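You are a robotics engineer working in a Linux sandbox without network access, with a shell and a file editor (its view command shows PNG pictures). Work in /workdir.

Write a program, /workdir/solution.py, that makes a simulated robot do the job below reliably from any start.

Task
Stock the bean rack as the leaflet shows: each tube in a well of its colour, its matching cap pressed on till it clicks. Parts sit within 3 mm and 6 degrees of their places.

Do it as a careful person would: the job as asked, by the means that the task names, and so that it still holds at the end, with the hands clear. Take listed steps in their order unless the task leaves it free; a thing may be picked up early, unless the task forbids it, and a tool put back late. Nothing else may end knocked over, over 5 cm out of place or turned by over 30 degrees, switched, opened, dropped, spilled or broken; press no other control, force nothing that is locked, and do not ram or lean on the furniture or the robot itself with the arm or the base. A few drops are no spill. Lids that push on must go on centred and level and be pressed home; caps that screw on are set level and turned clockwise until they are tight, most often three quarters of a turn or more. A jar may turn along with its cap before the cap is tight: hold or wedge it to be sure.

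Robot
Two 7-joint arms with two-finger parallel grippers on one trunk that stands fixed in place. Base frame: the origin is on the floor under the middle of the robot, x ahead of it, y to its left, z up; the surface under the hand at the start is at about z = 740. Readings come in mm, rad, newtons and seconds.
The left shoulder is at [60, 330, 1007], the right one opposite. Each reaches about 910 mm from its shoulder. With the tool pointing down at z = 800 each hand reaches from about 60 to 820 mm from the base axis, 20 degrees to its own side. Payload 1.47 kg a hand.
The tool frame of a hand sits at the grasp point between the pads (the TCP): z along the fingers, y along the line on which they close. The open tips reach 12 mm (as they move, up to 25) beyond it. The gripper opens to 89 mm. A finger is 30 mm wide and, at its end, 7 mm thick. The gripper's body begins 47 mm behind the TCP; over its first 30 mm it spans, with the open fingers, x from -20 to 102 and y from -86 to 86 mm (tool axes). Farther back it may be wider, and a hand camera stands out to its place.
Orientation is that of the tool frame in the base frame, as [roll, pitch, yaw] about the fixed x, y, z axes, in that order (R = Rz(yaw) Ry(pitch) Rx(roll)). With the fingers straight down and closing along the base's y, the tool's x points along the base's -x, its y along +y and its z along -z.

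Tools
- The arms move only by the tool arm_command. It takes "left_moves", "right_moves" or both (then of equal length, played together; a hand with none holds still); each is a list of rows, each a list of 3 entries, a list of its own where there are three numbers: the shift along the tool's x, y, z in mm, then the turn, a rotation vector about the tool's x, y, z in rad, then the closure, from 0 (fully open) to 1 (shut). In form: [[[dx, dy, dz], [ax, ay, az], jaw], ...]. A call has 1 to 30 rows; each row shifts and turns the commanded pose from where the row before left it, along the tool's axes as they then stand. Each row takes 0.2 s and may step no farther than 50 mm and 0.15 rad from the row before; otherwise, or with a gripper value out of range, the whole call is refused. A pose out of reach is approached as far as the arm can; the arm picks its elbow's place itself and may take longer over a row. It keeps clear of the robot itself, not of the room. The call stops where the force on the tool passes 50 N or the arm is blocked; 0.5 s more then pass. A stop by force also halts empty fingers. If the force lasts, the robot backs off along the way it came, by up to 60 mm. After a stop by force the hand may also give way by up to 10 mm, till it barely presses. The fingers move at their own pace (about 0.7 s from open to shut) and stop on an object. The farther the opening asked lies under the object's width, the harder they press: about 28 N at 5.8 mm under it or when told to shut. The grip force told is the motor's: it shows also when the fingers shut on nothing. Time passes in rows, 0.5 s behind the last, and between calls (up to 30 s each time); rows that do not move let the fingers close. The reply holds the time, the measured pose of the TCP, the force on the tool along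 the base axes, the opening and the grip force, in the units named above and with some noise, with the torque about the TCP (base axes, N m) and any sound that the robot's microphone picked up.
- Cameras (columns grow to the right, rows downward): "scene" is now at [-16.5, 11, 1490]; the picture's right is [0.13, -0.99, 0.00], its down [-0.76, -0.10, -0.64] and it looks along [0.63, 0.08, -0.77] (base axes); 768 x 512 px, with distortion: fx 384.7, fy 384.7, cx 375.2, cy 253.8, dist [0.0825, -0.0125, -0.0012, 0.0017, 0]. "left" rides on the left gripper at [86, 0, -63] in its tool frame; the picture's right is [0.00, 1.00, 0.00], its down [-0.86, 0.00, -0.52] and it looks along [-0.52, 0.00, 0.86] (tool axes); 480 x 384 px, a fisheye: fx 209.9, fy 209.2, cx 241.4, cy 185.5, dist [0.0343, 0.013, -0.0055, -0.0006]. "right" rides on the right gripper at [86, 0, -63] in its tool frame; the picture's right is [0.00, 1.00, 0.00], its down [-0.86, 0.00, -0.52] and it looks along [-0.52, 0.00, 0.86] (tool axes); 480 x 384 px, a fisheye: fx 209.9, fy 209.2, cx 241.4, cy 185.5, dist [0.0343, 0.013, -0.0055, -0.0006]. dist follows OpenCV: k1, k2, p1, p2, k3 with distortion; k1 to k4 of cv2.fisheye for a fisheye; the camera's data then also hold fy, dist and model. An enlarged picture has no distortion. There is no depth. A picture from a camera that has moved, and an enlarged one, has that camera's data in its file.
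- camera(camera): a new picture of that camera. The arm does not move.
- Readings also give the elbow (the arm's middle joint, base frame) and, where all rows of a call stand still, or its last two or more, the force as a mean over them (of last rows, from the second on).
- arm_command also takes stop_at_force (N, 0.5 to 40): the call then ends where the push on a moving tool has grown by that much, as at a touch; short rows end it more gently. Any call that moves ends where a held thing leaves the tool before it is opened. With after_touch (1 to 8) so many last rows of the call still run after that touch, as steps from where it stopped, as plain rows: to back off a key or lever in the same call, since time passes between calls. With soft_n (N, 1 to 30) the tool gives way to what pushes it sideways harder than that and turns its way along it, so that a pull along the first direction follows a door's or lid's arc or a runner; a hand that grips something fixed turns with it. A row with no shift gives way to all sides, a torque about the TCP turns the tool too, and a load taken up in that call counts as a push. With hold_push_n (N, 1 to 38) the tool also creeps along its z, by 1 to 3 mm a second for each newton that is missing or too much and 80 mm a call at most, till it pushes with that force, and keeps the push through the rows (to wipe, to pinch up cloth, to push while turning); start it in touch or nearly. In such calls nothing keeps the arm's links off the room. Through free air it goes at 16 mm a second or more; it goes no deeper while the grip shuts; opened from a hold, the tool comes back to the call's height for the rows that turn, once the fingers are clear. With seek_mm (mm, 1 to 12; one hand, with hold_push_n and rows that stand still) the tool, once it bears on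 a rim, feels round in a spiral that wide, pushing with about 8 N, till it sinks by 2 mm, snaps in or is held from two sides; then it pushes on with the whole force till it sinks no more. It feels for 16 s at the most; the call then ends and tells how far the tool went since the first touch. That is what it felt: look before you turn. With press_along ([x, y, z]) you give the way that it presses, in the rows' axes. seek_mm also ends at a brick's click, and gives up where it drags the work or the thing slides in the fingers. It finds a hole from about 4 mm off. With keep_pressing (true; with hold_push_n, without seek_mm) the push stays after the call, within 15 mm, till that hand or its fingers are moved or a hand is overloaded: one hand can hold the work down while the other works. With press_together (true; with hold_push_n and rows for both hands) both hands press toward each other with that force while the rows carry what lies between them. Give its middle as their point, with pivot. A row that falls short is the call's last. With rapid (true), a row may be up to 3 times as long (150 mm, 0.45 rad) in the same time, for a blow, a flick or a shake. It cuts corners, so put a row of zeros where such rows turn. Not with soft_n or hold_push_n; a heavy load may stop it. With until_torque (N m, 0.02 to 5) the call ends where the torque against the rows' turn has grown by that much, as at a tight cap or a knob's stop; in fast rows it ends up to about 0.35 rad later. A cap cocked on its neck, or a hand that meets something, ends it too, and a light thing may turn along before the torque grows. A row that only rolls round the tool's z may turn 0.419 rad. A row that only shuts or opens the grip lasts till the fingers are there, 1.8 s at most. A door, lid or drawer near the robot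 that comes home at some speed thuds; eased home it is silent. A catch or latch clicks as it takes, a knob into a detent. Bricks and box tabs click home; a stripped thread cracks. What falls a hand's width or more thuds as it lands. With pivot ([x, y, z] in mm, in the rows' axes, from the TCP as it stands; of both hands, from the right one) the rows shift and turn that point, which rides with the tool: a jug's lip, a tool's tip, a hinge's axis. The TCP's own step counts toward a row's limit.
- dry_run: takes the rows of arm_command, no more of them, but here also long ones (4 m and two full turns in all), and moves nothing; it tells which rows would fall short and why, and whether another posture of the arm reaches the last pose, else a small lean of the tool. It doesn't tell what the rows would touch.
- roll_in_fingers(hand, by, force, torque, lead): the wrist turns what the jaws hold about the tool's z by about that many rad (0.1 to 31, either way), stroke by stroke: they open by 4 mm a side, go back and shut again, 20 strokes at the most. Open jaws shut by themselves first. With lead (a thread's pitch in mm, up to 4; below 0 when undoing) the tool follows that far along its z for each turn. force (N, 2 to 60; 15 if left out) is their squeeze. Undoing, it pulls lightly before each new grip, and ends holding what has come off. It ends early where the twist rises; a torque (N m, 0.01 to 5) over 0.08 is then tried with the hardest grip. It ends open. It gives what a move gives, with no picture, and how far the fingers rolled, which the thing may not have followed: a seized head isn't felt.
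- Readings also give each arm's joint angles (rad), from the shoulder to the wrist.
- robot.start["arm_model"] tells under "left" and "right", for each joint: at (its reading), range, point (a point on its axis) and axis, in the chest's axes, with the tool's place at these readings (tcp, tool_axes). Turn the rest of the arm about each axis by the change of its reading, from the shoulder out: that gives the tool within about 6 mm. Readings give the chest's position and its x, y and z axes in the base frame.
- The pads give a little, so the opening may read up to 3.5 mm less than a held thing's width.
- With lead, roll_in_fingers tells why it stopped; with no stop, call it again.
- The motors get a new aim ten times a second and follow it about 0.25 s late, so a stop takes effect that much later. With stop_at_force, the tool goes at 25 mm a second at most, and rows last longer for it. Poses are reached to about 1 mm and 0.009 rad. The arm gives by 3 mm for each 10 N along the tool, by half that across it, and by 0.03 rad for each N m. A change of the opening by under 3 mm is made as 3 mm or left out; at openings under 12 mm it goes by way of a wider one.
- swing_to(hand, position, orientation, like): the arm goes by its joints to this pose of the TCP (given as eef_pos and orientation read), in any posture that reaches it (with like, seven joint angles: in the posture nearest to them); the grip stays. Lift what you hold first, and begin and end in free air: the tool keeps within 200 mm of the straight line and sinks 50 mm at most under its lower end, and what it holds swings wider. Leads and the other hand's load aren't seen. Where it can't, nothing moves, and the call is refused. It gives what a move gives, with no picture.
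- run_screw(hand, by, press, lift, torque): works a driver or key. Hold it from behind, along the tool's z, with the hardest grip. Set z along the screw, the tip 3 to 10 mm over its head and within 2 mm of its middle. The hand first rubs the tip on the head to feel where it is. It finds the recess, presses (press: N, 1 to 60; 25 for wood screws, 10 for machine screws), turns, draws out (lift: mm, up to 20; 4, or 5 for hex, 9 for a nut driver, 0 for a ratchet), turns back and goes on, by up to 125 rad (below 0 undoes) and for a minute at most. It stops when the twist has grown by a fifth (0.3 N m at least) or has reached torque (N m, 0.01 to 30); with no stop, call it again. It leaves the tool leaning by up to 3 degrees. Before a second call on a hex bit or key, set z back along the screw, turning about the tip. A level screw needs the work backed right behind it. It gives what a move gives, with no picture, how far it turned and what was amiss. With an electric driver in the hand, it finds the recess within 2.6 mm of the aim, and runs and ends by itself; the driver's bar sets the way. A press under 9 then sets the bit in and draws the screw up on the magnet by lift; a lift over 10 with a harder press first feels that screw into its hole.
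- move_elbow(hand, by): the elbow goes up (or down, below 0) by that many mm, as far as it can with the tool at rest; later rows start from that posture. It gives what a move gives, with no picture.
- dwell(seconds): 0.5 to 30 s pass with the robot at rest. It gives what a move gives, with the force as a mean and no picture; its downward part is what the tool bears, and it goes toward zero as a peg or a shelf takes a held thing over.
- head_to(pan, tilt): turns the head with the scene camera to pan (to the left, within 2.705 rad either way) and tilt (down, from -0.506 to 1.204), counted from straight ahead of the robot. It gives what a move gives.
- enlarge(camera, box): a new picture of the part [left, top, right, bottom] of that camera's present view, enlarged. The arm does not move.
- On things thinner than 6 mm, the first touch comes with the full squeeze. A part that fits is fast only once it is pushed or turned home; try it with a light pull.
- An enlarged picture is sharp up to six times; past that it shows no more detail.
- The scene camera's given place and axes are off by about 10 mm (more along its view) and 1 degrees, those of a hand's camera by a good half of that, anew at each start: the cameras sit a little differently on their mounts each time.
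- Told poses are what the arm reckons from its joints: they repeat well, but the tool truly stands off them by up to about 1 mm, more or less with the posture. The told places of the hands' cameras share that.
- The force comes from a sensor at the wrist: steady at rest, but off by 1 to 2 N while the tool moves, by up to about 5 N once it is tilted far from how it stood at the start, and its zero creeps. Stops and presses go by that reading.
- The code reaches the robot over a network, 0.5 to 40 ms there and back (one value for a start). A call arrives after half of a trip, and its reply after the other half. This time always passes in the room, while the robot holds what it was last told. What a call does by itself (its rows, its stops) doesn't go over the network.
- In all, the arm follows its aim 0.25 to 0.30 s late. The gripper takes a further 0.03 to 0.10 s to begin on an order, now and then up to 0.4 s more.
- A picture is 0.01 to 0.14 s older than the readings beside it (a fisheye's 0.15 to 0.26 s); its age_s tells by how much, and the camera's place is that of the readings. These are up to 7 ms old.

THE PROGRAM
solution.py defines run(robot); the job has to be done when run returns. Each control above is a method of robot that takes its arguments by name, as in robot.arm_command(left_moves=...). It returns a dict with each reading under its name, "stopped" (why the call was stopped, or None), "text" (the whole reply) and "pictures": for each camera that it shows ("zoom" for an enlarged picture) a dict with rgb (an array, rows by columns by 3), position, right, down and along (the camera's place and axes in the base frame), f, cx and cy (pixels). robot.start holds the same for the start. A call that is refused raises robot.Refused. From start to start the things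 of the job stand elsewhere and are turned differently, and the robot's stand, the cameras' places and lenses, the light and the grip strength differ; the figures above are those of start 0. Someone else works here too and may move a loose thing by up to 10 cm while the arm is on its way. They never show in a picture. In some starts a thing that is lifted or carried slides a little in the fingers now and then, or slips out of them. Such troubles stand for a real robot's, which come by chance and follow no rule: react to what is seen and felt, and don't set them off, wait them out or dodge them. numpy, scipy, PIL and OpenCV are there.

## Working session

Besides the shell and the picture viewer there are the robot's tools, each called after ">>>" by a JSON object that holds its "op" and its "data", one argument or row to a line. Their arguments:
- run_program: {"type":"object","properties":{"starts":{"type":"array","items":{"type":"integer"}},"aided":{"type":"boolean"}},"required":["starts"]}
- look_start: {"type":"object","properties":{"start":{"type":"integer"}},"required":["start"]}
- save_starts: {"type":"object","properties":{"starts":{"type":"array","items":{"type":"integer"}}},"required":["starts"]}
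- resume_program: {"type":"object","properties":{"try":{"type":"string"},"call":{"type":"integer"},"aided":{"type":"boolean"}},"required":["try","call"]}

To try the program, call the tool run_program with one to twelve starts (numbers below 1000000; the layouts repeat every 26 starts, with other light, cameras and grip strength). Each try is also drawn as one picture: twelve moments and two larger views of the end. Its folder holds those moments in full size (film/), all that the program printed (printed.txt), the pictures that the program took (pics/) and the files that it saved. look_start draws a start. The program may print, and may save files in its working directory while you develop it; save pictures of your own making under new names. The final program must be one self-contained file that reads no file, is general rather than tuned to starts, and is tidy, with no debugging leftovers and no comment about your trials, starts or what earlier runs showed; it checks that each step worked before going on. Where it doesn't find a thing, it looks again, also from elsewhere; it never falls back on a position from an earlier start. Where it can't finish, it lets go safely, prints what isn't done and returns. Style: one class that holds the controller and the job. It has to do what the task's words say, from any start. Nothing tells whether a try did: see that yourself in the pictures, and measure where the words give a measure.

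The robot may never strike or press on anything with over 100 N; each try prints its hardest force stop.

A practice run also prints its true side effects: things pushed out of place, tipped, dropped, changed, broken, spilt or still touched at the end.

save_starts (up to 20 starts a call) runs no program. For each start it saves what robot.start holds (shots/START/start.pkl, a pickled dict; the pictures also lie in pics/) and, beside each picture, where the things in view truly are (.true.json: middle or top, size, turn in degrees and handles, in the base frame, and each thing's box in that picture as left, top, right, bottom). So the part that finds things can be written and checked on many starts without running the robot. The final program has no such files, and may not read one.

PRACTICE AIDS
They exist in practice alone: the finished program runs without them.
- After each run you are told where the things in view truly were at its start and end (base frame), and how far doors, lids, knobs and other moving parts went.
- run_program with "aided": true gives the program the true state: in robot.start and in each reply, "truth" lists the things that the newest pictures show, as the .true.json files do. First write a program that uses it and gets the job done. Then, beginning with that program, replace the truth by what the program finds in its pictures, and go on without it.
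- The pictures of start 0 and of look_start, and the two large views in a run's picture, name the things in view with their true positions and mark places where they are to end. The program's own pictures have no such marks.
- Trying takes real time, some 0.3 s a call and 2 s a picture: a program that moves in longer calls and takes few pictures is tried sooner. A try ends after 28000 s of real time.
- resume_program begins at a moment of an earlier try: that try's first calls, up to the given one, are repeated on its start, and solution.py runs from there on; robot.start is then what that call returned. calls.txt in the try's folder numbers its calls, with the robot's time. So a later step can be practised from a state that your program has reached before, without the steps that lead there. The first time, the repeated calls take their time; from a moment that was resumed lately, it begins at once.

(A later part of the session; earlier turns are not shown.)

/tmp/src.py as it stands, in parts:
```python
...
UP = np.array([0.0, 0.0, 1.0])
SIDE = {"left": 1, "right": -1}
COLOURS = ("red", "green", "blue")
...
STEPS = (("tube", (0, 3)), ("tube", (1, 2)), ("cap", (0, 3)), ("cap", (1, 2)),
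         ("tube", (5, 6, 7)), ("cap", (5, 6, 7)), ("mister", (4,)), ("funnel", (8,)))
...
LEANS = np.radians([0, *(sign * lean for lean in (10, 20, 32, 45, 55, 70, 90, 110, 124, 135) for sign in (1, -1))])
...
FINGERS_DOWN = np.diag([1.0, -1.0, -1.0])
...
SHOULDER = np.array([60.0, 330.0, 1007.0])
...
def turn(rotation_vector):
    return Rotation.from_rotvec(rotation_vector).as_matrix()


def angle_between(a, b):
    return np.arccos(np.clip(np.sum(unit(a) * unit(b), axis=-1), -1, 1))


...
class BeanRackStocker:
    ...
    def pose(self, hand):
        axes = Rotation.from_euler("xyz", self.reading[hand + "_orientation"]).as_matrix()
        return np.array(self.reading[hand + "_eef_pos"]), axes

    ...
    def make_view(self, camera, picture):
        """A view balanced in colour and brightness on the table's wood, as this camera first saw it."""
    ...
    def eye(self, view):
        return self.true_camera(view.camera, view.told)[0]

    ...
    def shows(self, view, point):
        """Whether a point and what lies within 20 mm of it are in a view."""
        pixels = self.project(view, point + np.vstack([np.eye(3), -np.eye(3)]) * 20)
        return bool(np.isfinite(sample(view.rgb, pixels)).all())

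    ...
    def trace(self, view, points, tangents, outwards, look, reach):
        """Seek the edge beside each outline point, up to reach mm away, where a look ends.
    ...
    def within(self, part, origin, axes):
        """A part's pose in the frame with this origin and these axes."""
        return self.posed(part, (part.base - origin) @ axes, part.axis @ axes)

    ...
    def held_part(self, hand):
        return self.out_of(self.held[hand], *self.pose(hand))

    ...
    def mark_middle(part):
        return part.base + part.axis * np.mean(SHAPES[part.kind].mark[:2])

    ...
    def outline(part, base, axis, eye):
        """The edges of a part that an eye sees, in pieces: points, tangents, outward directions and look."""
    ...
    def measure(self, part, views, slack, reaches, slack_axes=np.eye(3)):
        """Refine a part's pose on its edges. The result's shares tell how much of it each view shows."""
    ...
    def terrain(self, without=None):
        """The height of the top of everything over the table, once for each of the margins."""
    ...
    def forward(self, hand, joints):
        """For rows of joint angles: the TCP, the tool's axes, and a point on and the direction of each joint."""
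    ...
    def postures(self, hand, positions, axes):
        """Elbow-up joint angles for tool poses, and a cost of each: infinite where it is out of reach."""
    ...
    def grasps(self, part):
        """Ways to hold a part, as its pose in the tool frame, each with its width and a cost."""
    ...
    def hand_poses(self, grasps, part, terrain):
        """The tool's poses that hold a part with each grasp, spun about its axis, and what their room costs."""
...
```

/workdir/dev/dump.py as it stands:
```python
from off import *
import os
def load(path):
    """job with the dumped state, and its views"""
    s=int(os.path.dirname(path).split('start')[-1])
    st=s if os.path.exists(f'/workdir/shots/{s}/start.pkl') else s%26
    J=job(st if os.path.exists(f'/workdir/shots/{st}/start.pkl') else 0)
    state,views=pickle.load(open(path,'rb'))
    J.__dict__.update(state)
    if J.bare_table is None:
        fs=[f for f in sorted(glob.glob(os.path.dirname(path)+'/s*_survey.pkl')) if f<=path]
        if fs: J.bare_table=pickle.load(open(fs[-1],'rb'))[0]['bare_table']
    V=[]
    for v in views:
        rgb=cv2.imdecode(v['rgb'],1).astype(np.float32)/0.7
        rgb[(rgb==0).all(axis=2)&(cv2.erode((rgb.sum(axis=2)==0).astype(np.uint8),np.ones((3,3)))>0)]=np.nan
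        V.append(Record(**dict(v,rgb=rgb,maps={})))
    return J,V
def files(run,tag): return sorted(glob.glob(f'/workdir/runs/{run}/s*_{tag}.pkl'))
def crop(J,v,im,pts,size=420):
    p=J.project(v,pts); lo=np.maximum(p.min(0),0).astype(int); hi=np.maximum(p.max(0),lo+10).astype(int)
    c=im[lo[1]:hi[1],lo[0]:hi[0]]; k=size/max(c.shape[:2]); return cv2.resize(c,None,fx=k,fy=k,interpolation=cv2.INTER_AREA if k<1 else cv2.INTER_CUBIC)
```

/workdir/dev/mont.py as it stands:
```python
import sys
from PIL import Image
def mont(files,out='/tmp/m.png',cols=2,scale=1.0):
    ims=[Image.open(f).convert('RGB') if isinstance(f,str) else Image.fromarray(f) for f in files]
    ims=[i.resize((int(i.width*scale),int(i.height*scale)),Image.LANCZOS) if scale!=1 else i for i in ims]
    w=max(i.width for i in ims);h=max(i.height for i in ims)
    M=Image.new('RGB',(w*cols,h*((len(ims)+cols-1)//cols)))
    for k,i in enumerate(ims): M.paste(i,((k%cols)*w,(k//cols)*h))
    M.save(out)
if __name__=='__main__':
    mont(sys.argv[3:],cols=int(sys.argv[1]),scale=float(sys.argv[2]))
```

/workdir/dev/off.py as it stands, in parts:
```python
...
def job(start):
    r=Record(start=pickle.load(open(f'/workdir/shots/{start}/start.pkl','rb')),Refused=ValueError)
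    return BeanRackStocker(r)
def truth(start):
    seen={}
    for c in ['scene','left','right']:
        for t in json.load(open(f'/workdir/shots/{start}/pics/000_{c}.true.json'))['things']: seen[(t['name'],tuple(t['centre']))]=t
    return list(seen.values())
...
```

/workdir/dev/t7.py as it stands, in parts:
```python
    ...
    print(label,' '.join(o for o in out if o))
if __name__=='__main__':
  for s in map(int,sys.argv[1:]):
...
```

View /tmp/m.png

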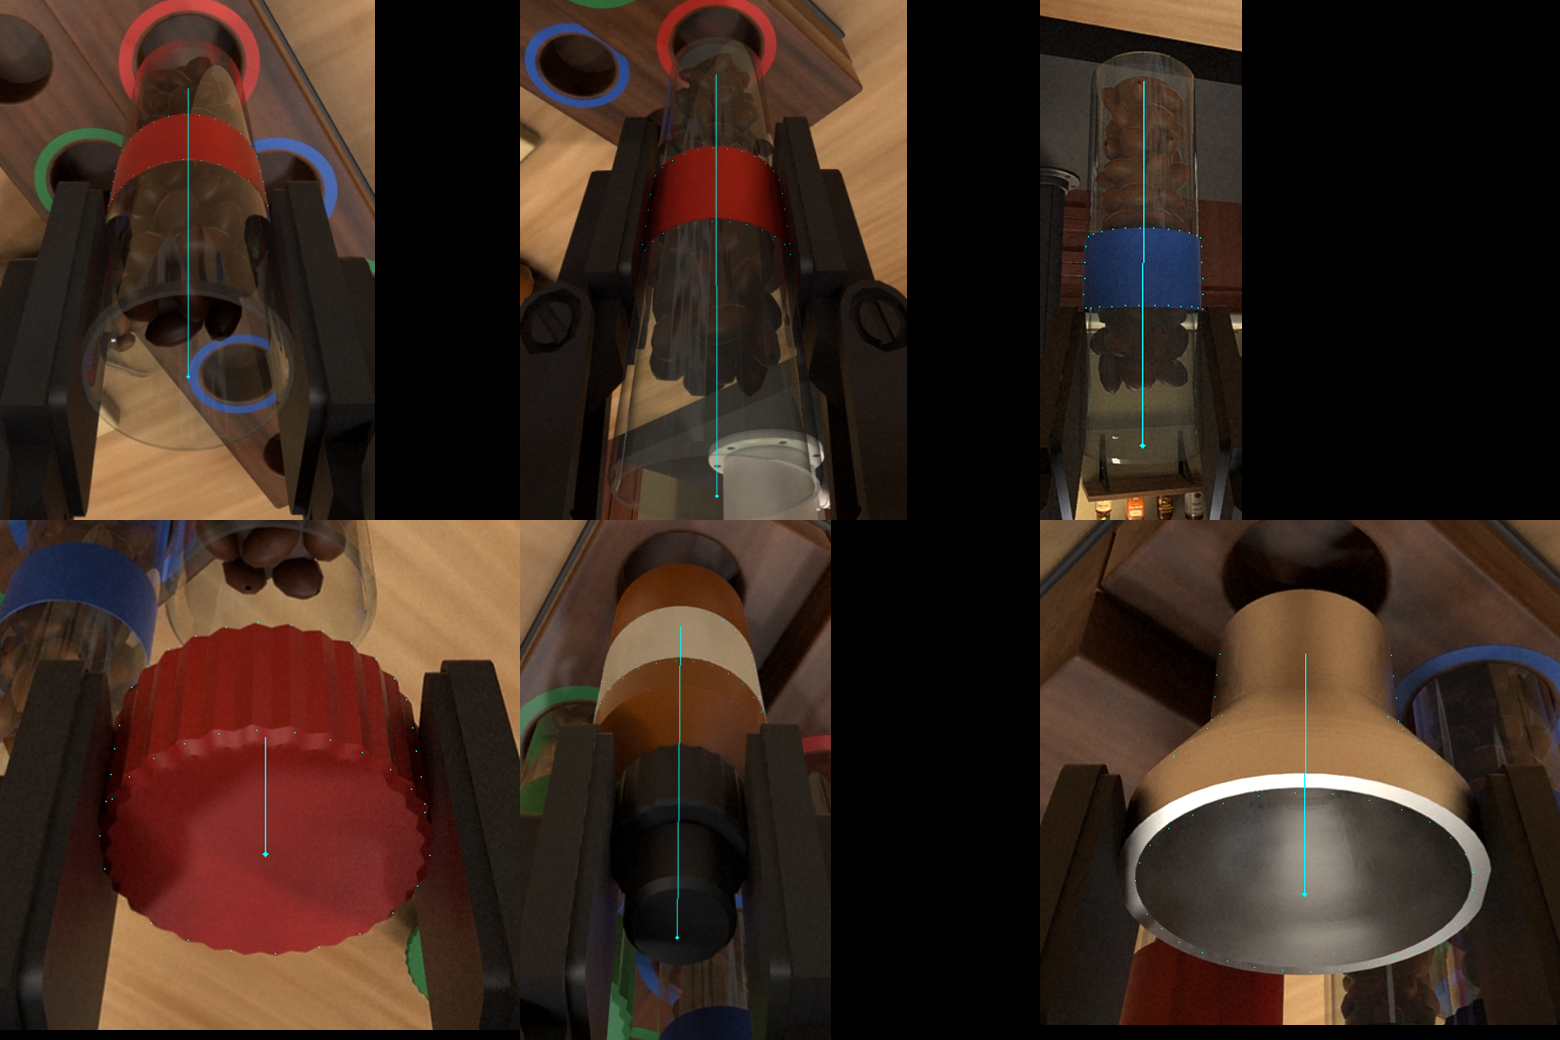

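```bash
cd /workdir/dev; cat > v2.py <<'E'
from dump import *
import collections
R=collections.defaultdict(list)
for f in files('011_start4','inspect'):
    J,V=load(f)
    for p in J.loose:
        if not all(J.shows(v,J.mark_middle(p)) for v in V): continue
        q=J.measure(p,V,[2,2,2,.002,.002,.002],(2,1.5,1))
        for v in V:
            for i,piece in enumerate(J.outline(q,q.base,q.axis,J.eye(v))):
                _,_,m,ok=J.trace(v,*piece,1.0)
                if ok.sum()>6: R[p.kind,i,piece[3] if piece[3] not in COLOURS else 'own'].append(np.median(m[ok]))
        if p.axis[2]>.999: R[p.kind,9,'dz'].append(q.base[2]-p.base[2])
for k in sorted(R): print(k,len(R[k]),'%.2f +- %.2f'%(np.median(R[k]),np.std(R[k])))
print('held')
for f in files('011_start4','held'):
    J,V=load(f); v=V[-1]; p=J.held_part(v.camera)
    if p.kind!='tube' or v.rgb.shape[0]<600: continue
    q=J.measure(p,V,[2,.6,2,.002,.002,.002],(2,1.5,1),J.pose(v.camera)[1])
    print(f[-14:],(q.base-p.base)@J.pose(v.camera)[1],[np.round(np.median(m[ok]),2).item() if ok.any() else None for _,_,m,ok in (J.trace(v,*piece,1.0) for piece in J.outline(q,q.base,q.axis,J.eye(v)))])
E
OMP_NUM_THREADS=1 python3 v2.py; ls ../runs/011_start0/pics | head -30; cp ../runs/011_start0/pics/$(ls ../runs/011_start0/pics | grep png | sed -n 11p) /tmp/m.png
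```

```text
('cap', 0, 'own') 34 0.31 +- 0.18
('cap', 1, 'own') 29 -0.34 +- 0.18
('cap', 2, 'own') 34 -0.00 +- 0.15
('cap', 3, 'shade') 34 -0.10 +- 0.37
('cap', 9, 'dz') 12 -0.43 +- 0.46
('funnel', 0, 'any') 1 -0.04 +- 0.00
('funnel', 2, 'shade') 2 -0.04 +- 0.01
('funnel', 9, 'dz') 1 0.16 +- 0.00
('mister', 0, 'label') 6 -0.01 +- 0.05
('mister', 1, 'label') 6 0.12 +- 0.08
('mister', 2, 'label') 6 0.14 +- 0.10
('mister', 9, 'dz') 1 1.06 +- 0.00
('tube', 0, 'own') 29 -0.17 +- 0.20
('tube', 1, 'own') 36 0.09 +- 0.08
('tube', 2, 'own') 36 0.10 +- 0.11
('tube', 9, 'dz') 14 0.27 +- 0.24
held
s0133_held.pkl [ 0.16  0.09 -0.32] [-0.05, 0.1, 0.09]
s0178_held.pkl [ 0.46 -0.12  0.13] [-0.79, 0.05, 0.07]
s0255_held.pkl [ 0.31 -0.07 -0.19] [-0.12, 0.06, 0.14]
s0330_held.pkl [ 0.25  0.1  -0.01] [-0.57, 0.08, 0.08]
s0379_held.pkl [ 0.26  0.09 -0.15] [-0.39, 0.12, 0.07]
s0776_held.pkl [-0.04 -0.14 -0.07] [-0.12, 0.07, 0.08]
s0823_held.pkl [ 0.02 -0.02 -0.13] [-0.06, 0.11, 0.1]
s0926_held.pkl [ 0.35 -0.06 -0.44] [-0.68, 0.09, 0.07]
s1003_held.pkl [ 0.56 -0.06 -0.4 ] [-0.75, 0.08, 0.08]
s1080_held.pkl [ 0.25 -0.28 -0.17] [-1.33, 0.03, 0.01]
000_left.json
000_left.png
000_right.json
000_right.png
000_scene.json
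000_scene.png
005_scene.json
005_scene.png
007_zoom.json
007_zoom.png
008_zoom.json
008_zoom.png
009_zoom.json
009_zoom.png
010_zoom.json
010_zoom.png
011_zoom.json
011_zoom.png
012_zoom.json
012_zoom.png
014_zoom.json
014_zoom.png
016_scene.json
016_scene.png
018_zoom.json
018_zoom.png
019_zoom.json
019_zoom.png
020_zoom.json
020_zoom.png
```

View /tmp/m.png

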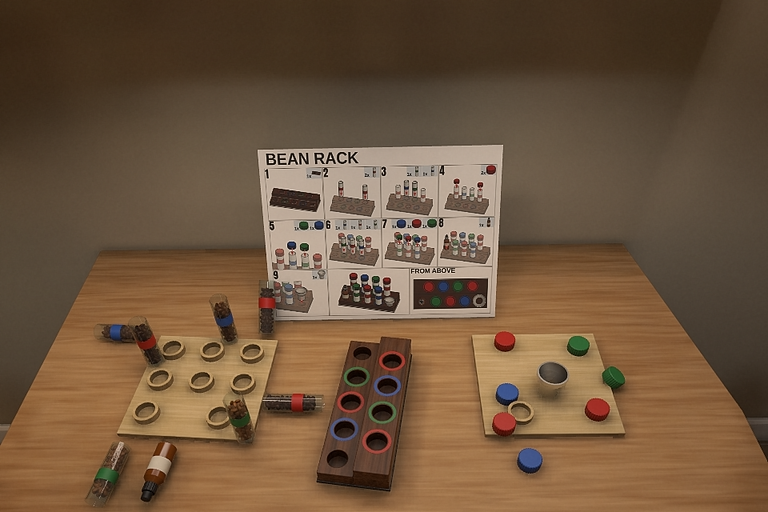

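```bash
cd /workdir/dev; cat > v3.py <<'E'
from dump import *
def pic(run,n):
    d=json.load(open(f'/workdir/runs/{run}/pics/{n:03d}_zoom.json')); d={k:(np.array(v) if isinstance(v,list) else v) for k,v in d.items()}
    d['rgb']=cv2.imread(f'/workdir/runs/{run}/pics/{n:03d}_zoom.png')[...,::-1].copy(); return d
if __name__=='__main__':
  ims=[]
  for run in ['011_start0','011_start4','011_start7']:
    J=job(0); P=[pic(run,n) for n in range(7,13)]
    if not ims: print({k:v for k,v in P[0].items() if k!='rgb'})
    J.make_view('scene',dict(P[0],rgb=np.vstack([p['rgb'].reshape(-1,1,3) for p in P]))); v=J.make_view('scene',pic(run,14)); print(J.gains)
    r,g,b=cv2.split(v.rgb); w=(r-b)/(r+b+8); l=v.rgb.mean(2)
    ims+=[np.clip(l,0,255).astype(np.uint8)[...,None].repeat(3,2),(((w<0.19)&(l>125))*255).astype(np.uint8)[...,None].repeat(3,2)]
    print(w[155,400],l[155,400],w[200,550],l[200,550])
  mont(ims,cols=2,scale=.5)
E
python3 v3.py
```

```text
{'position': array([ -14.5,    0.2, 1491.6]), 'right': array([ 0., -1.,  0.]), 'down': array([-0.76, -0.  , -0.65]), 'along': array([ 0.65,  0.  , -0.76]), 'f': 1335.8, 'cx': 1233.2, 'cy': 451.4, 'age_s': 0.088}
{'scene': array([1.3 , 1.4 , 1.45])}
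0.044643648 226.46466 0.13504015 121.325645
{'scene': array([1.04, 1.03, 1.02])}
0.11004742 103.72648 0.047652796 221.49915
{'scene': array([1.24, 1.25, 1.21])}
0.12337136 99.44393 0.15562172 101.93313
```

View /tmp/m.png

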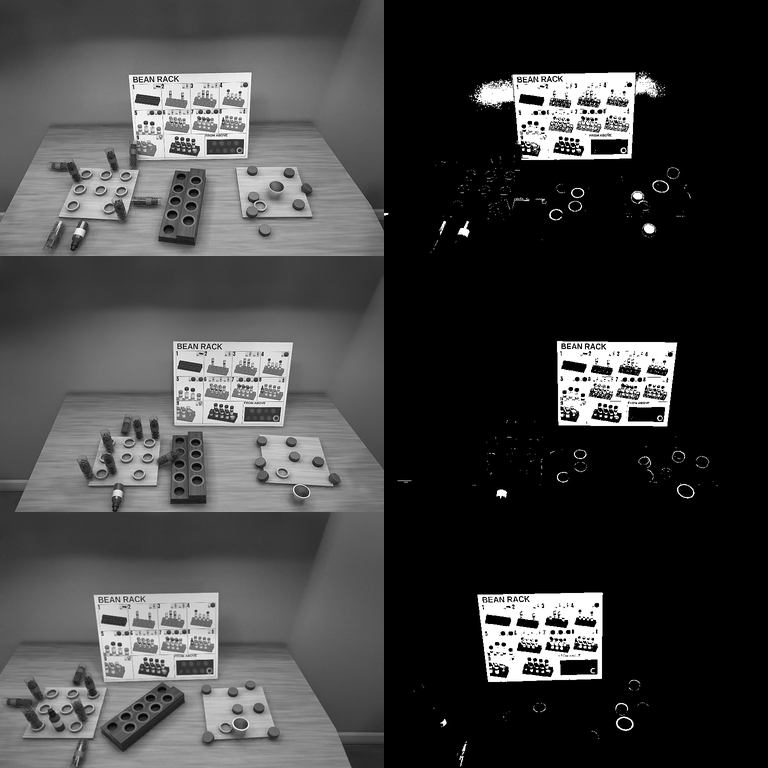

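```bash
cd /workdir/dev; cat > v4.py <<'E'
from dump import *
J=job(0); m=J.robot.start['arm_model']['left']
for k in ('point','axis','range','at'): print(k,np.array(m[k]).round(2).tolist())
_,_,P,_=J.forward('left',np.zeros((1,7))); print(P[0].round(1), J.forward('left',np.zeros((1,7)))[0])
for q4 in (0,0.1,.2,.3,.4,.5,.6,.8):
    q=np.array([[0,0.5,0,q4,0,1,0]]); P=J.forward('left',q)[2][0]; print(q4,np.linalg.norm(P[5]-P[0]).round(1),end='; ')
print()
for z in (790,850,900,950):
  for yaw in (0,1.5,3):
    d=np.arange(560,800,2.); pos=np.c_[60+d,330+0*d,z+0*d]
    q,c=J.postures('left',pos,np.tile(turn(UP*yaw)@FINGERS_DOWN,(len(d),1,1))); i=np.isfinite(c).nonzero()[0]
    print(z,yaw,d[i[-1]] if len(i) else None,q[i[-1]] if len(i) else None)
for r in ('011_start4','011_start7'):
    J,_=load(files(r,'survey')[0]); c=J.leaflet.corners; print(c.round().tolist(),np.linalg.norm(c[1]-c[0]),np.linalg.norm(c[2]-c[0]),J.leaflet.normal)
E
python3 v4.py
```

```text
point [[60.0, 330.0, 0.0], [60.0, 330.0, 0.0], [-5.7, 447.5, 260.2], [33.0, 419.8, 282.5], [303.1, 203.0, 340.5], [303.1, 203.0, 340.5], [360.4, 153.1, 243.5]]
axis [[0.0, 0.0, -1.0], [0.87, 0.49, 0.0], [0.22, -0.4, -0.89], [0.64, 0.75, -0.18], [-0.75, 0.66, 0.05], [0.66, 0.75, -0.0], [0.0, 0.0, 1.0]]
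range [[-3.05, 3.05], [-2.02, 2.06], [-3.05, 3.05], [-0.05, 3.16], [-3.05, 3.05], [-1.66, 3.11], [-3.05, 3.05]]
at [1.06, -0.48, -0.4, 2.07, -0.18, 1.52, -2.43]
[[  59.9  329.9 1007.1]
 [  59.9  329.9 1007.1]
 [  59.9  329.9 1300.1]
 [ 112.4  329.9 1300.1]
 [  34.9  329.9 1642.6]
 [  34.9  329.9 1642.6]
 [ -41.   329.9 1739.6]] [[ -41.04  329.92 1889.4 ]]
0 636.0; 0.1 641.6; 0.2 645.6; 0.3 648.0; 0.4 648.8; 0.5 648.0; 0.6 645.6; 0.8 636.0; 
790 0 710.0 [ 0.    1.12  0.    0.82 -0.    1.2   0.  ]
790 1.5 710.0 [ 0.    1.12  0.    0.82 -0.    1.2   1.5 ]
790 3 None None
850 0 704.0 [ 0.    1.02  0.    0.82 -0.    1.3   0.  ]
850 1.5 704.0 [ 0.    1.02  0.    0.82 -0.    1.3   1.5 ]
850 3 None None
900 0 696.0 [ 0.    0.95  0.    0.8  -0.    1.38  0.  ]
900 1.5 696.0 [ 0.    0.95  0.    0.8  -0.    1.38  1.5 ]
900 3 None None
950 0 682.0 [ 0.    0.87  0.    0.81 -0.    1.46  0.  ]
950 1.5 682.0 [ 0.    0.87  0.    0.81 -0.    1.46  1.5 ]
950 3 None None
[[787.0, 54.0, 742.0], [783.0, -369.0, 742.0], [936.0, 53.0, 1005.0], [932.0, -369.0, 1005.0]] 422.99070083093017 302.15718959906644 [-0.87  0.01  0.49]
[[755.0, 320.0, 742.0], [775.0, -103.0, 742.0], [904.0, 326.0, 1006.0], [924.0, -97.0, 1006.0]] 423.53497485162103 303.48523647917483 [-0.87 -0.04  0.49]
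```

```bash
cd /workdir/dev; cat > t8.py <<'E'
from dump import *
import off
for s in range(13):
    t=[t for t in truth(s) if 'rack' in t['name']][0]; print((t['centre'][0],t['centre'][1],t['yaw']),end=' ')
print()
J,_=load(files('011_start4','survey')[0]); J.boards=[];J.collars=[];J.loose=[];J.leaflet.corners[:,0]+=300
J.rack.origin=np.array([600.,0,740]); J.rack.axes=np.eye(3); J.stocked={}
for kind,wells in STEPS[:-1]:
    for well in wells: J.stocked[kind,well]=J.within(J.seat(kind,well),J.rack.origin,J.rack.axes)
T=J.terrain()
def options(raise_,play,fine):
    off.FINGER_PLAY=play
    off.LEANS=np.radians(np.arange(-55,56,5)) if fine else LEANS
    seat=J.seat('funnel',8); seat.base[2]+=raise_; G=[g for g in J.grasps(seat) if g.axis[2]<-.5]
    out=[]
    for d in ((0,5,10) if fine else (0,)):
        import types
        old=off.frame_along
        off.frame_along=lambda a,old=old,d=d: old(a)@turn(UP*np.radians(d))
        P=J.hand_poses(G,seat,T); off.frame_along=old
        ok=P.grades>0; out.append((P.positions[ok]-J.rack.origin,P.axes[ok],P.lifts[ok],P.grades[ok]))
    return [np.concatenate(c) for c in zip(*out)]
for cfg in ((0,8,False),(0,5,True),(11,8,True),(11,5,True)):
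    pos,ax,lift,gr=options(*cfg); print(cfg,len(pos),'max tilt',np.degrees(angle_between(ax[:,:,2],-UP)).max())
    for y in (0,):
        row=[]
        for yaw in range(-80,81,10):
            R=turn(UP*np.radians(yaw)); lo,hi=500,800
            for _ in range(5):
                x=(lo+hi)/2; p=pos@R.T+[x,y,740]; a=R@ax; good=False
                for h in SIDE:
                    w=p-250*a[:,:,2]-SHOULDER*[1,SIDE[h],1]; i=np.argsort(np.linalg.norm(w,axis=1))[:150]
                    good|=np.isfinite(J.postures(h,p[i],a[i])[1]+J.postures(h,p[i]+np.outer(lift[i],UP),a[i])[1]).any()
                lo,hi=(x,hi) if good else (lo,x)
            row.append('%d:%d'%(yaw,lo))
        print('  ',' '.join(row))
E
OMP_NUM_THREADS=1 python3 t8.py
```

```text
(549.0, 35.0, 172.0) (599.0, 146.0, 3.0) (544.0, 14.0, 161.0) (688.0, 11.0, -3.0) (573.0, 0.0, -179.0) (656.0, -51.0, -167.0) (551.0, 62.0, 179.0) (594.0, 150.0, 138.0) (600.0, -17.0, 92.0) (608.0, -34.0, -9.0) (610.0, 25.0, -90.0) (706.0, 34.0, -92.0) (684.0, -12.0, -166.0) 
(0, 8, False) 78 max tilt 54.99999999999999
   -80:790 -70:790 -60:790 -50:781 -40:734 -30:678 -20:631 -10:575 0:565 10:546 20:546 30:565 40:575 50:593 60:612 70:631 80:659
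(0, 5, True) 526 max tilt 55.00000000000001
   -80:790 -70:790 -60:790 -50:781 -40:734 -30:678 -20:631 -10:593 0:584 10:575 20:575 30:593 40:603 50:621 60:640 70:650 80:668
(11, 8, True) 2284 max tilt 55.00000000000001
   -80:790 -70:790 -60:790 -50:781 -40:734 -30:678 -20:631 -10:603 0:593 10:593 20:603 30:621 40:631 50:640 60:659 70:696 80:753
(11, 5, True) 2438 max tilt 55.00000000000001
   -80:790 -70:790 -60:790 -50:781 -40:734 -30:678 -20:631 -10:603 0:593 10:593 20:603 30:621 40:631 50:640 60:678 70:734 80:781
```

```bash
cd /workdir && ls -la . dev dev/src && wc -l dev/src/*.py solution.py && cat dev/exp1.py && tail -5 /tmp/mon.log; df -h . | tail -1; free -m
```

```text
.:
total 124
drwxr-xr-x  7 agent agent  4096 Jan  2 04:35 .
drwxr-xr-x 22 root  root   4096 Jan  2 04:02 ..
drwxr-xr-x  3 agent agent  4096 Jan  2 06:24 dev
drwxr-xr-x  2 agent agent  4096 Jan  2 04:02 pics
drwxr-xr-x 24 agent agent  4096 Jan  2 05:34 runs
drwxr-xr-x 15 agent agent  4096 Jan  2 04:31 shots
-rw-r--r--  1 agent agent 97953 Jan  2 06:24 solution.py
drwxr-xr-x  3 agent agent  4096 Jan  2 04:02 start0

dev:
total 156
drwxr-xr-x 3 agent agent 4096 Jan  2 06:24 .
drwxr-xr-x 7 agent agent 4096 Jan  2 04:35 ..
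-rw-r--r-- 1 agent agent 2886 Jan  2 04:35 base.py
-rw-r--r-- 1 agent agent  343 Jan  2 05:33 build.py
-rw-r--r-- 1 agent agent 2869 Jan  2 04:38 collect.py
-rw-r--r-- 1 agent agent 3508 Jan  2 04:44 collect2.py
-rw-r--r-- 1 agent agent 3460 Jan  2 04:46 collect3.py
-rw-r--r-- 1 agent agent 7411 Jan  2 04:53 collect4.py
-rw-r--r-- 1 agent agent 6583 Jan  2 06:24 debug.py
-rw-r--r-- 1 agent agent 1198 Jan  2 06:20 dump.py
-rw-r--r-- 1 agent agent  694 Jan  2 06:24 ed.py
-rw-r--r-- 1 agent agent 3901 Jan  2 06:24 exp1.py
-rw-r--r-- 1 agent agent 4702 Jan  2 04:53 exp_base.py
-rw-r--r-- 1 agent agent 3754 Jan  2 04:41 geo.py
-rw-r--r-- 1 agent agent 1268 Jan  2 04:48 gripview.py
-rw-r--r-- 1 agent agent 1065 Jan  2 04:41 help.py
-rw-r--r-- 1 agent agent  807 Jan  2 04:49 maps_test.py
-rw-r--r-- 1 agent agent  190 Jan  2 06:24 mon.sh
-rw-r--r-- 1 agent agent  589 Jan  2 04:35 mont.py
-rw-r--r-- 1 agent agent 1314 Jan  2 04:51 o1.py
-rw-r--r-- 1 agent agent 1272 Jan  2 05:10 o2.py
-rw-r--r-- 1 agent agent 1335 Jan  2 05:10 off.py
-rw-r--r-- 1 agent agent 1352 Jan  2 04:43 prof.py
drwxr-xr-x 2 agent agent 4096 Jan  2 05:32 src
-rw-r--r-- 1 agent agent  956 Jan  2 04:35 t1.py
-rw-r--r-- 1 agent agent 2363 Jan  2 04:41 t2.py
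-rw-r--r-- 1 agent agent  827 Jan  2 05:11 t3.py
-rw-r--r-- 1 agent agent  918 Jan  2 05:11 t4.py
-rw-r--r-- 1 agent agent 1807 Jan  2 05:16 t5.py
-rw-r--r-- 1 agent agent  583 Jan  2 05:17 t6.py
-rw-r--r-- 1 agent agent 1311 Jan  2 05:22 t7.py
-rw-r--r-- 1 agent agent 1876 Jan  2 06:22 t8.py
-rw-r--r-- 1 agent agent  327 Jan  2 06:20 v1.py
-rw-r--r-- 1 agent agent 1123 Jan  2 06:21 v2.py
-rw-r--r-- 1 agent agent  892 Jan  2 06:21 v3.py
-rw-r--r-- 1 agent agent  902 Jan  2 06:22 v4.py

dev/src:
total 108
drwxr-xr-x 2 agent agent  4096 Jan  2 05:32 .
drwxr-xr-x 3 agent agent  4096 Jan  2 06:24 ..
-rw-r--r-- 1 agent agent  8302 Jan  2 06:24 00_head.py
-rw-r--r-- 1 agent agent 11705 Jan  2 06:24 10_camera.py
-rw-r--r-- 1 agent agent 11466 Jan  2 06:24 20_scene.py
-rw-r--r-- 1 agent agent 15430 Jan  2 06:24 30_parts.py
-rw-r--r-- 1 agent agent 16648 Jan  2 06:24 40_plan.py
-rw-r--r-- 1 agent agent  6745 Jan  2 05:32 50_arm.py
-rw-r--r-- 1 agent agent 17171 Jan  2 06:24 60_job.py
   177 dev/src/00_head.py
   194 dev/src/10_camera.py
   179 dev/src/20_scene.py
   256 dev/src/30_parts.py
   265 dev/src/40_plan.py
   117 dev/src/50_arm.py
   322 dev/src/60_job.py
  1724 solution.py
  3234 total
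class Exp(Dev):
    def run(self):
        s = int(os.getcwd().split('start')[-1])
        if s not in (3, 9, 30):
            return Base.run(self)
        self.get_ready(); self.survey()
        {3: self.rack_test, 9: self.pinch_test, 30: self.flip_test}[s]()

    def status(self, hand, tag):
        r = self.call('camera', camera='scene')
        self.log(tag, self.pose(hand)[0], self.reading[hand + '_ft_force'], self.reading[hand + '_ft_torque'], self.reading[hand + '_grip_width'],
                 [(t['name'], t['centre'], t['yaw'], t['tilt']) for t in r['truth'] if self.watch in t['name']])

    def rack_test(self):
        self.watch = 'rack'
        hand = 'right'
        self.travel(hand, np.array([640., -330, 900]), FINGERS_DOWN)
        p, R = self.pose(hand)
        for x in (755, 765, 775, 785):
            self.log('dry', x - 60, [l for l in self.call('dry_run', right_moves=[[((np.array([x, -330, 850.]) - p) @ R).tolist(), [0, 0, 0], 0]])['text'].split('\n') if not l.startswith(('left', 'right_', 'chest', 'head', 't:', 'truth'))])
        axes = self.rack.axes @ FINGERS_DOWN
        at = self.on_rack([-54, 28, HIGH_TIER - 13 + self.tip_length(56)])
        self.open_to(hand, 72)
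        self.travel(hand, at + UP * 60, axes)
        self.log(self.steer(hand, at, axes, step=3, stop_at_force=5))
        self.open_to(hand, 0); self.status(hand, 'gripped')
        self.log(self.glide(hand, np.array([-20., 0, 0]), step=3, stop_at_force=20)); self.status(hand, 'dragged')
        self.log(self.glide(hand, np.array([-60., 0, 0]), turn(UP * -0.7) @ axes, step=3, stop_at_force=20)); self.status(hand, 'turned')
        self.open_to(hand, 72); self.glide(hand, UP * 80); self.status(hand, 'free')

    def pinch_test(self):
        self.watch = 'funnel'
        f = [p for p in self.loose if p.kind == 'funnel'][0]
        self.take(self.plan_move(f, None)); goal = self.table_spots(f)[0]; self.set_down('right' if self.held['right'] else 'left', goal)
        hand = 'right'
        for lean, depth in ((0, 6), (25, 9), (45, 10)):
            f = self.inspect(hand, [p for p in self.loose if p.kind == 'funnel'][0])
            a = np.radians(lean)
            axes = turn([0, -a, 0]) @ FINGERS_DOWN
            corner = np.array([-15 * np.sign(lean), 0, self.tip_length(5)])
            want = f.base + [-(4 if lean == 25 else 0) * 2, -21.5, 46 - depth]
            at = want - axes @ corner
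            self.open_to(hand, 16)
            self.travel(hand, at + UP * 50, axes)
            self.log('down', self.steer(hand, at, axes, step=2, stop_at_force=3), self.pose(hand)[0] - at); self.status(hand, 'at')
            self.open_to(hand, 0); self.status(hand, 'pinched')
            self.glide(hand, UP * 40, step=8); self.status(hand, 'lifted')
            self.look(hand, self.hull_points(self.posed(f, f.base + UP * 40, UP), 25)); self.dump('pinch')
            self.glide(hand, UP * -42, step=2, stop_at_force=3); self.open_to(hand, 16); self.glide(hand, UP * 60, step=10); self.status(hand, 'left')

    def flip_test(self):
        self.watch = 'cap'
        for colour in ('red', 'blue'):
            cap = [p for p in self.loose if self.name(p) == colour + ' cap' and p.axis[2] > .99 and p.base[0] > 450][0]
            cap = self.inspect('right', cap)
            for k in range(2):
                spots = self.table_spots(cap)
                goal = spots[3] if k == 0 else self.posed(cap, spots[0].base + UP * 17, -UP)
                plan = self.plan_transfer(cap, goal, self.terrain(without=cap))
                self.take(plan); self.set_down(plan.hand, goal)
                views = self.look_closely(plan.hand, self.mark_middle(goal), goal); self.dump('flip', 2)
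                seen = self.rated(goal, views); self.log('flip', k, self.brief(seen))
                self.loose[-1] = cap = seen


Dev, Dev0 = Exp, Dev
Exp.run.__globals__['Dev0'] = Dev0
0.14 0.19 0.23 1/128 3068
  PID   RSS %CPU COMMAND
    1 13304  0.3 /process_api --firecracker-init --addr 0.0.0.0:2024 --max-ws-buffer-size 32768 --block-local-connections --log-vs
  449  5248  0.0 bash /dev/fd/3
/dev/vda        252G  2.6G   79G   4% /
               total        used        free      shared  buff/cache   available
Mem:            3984         348        3492          13         369        3635
Swap:              0           0           0
```

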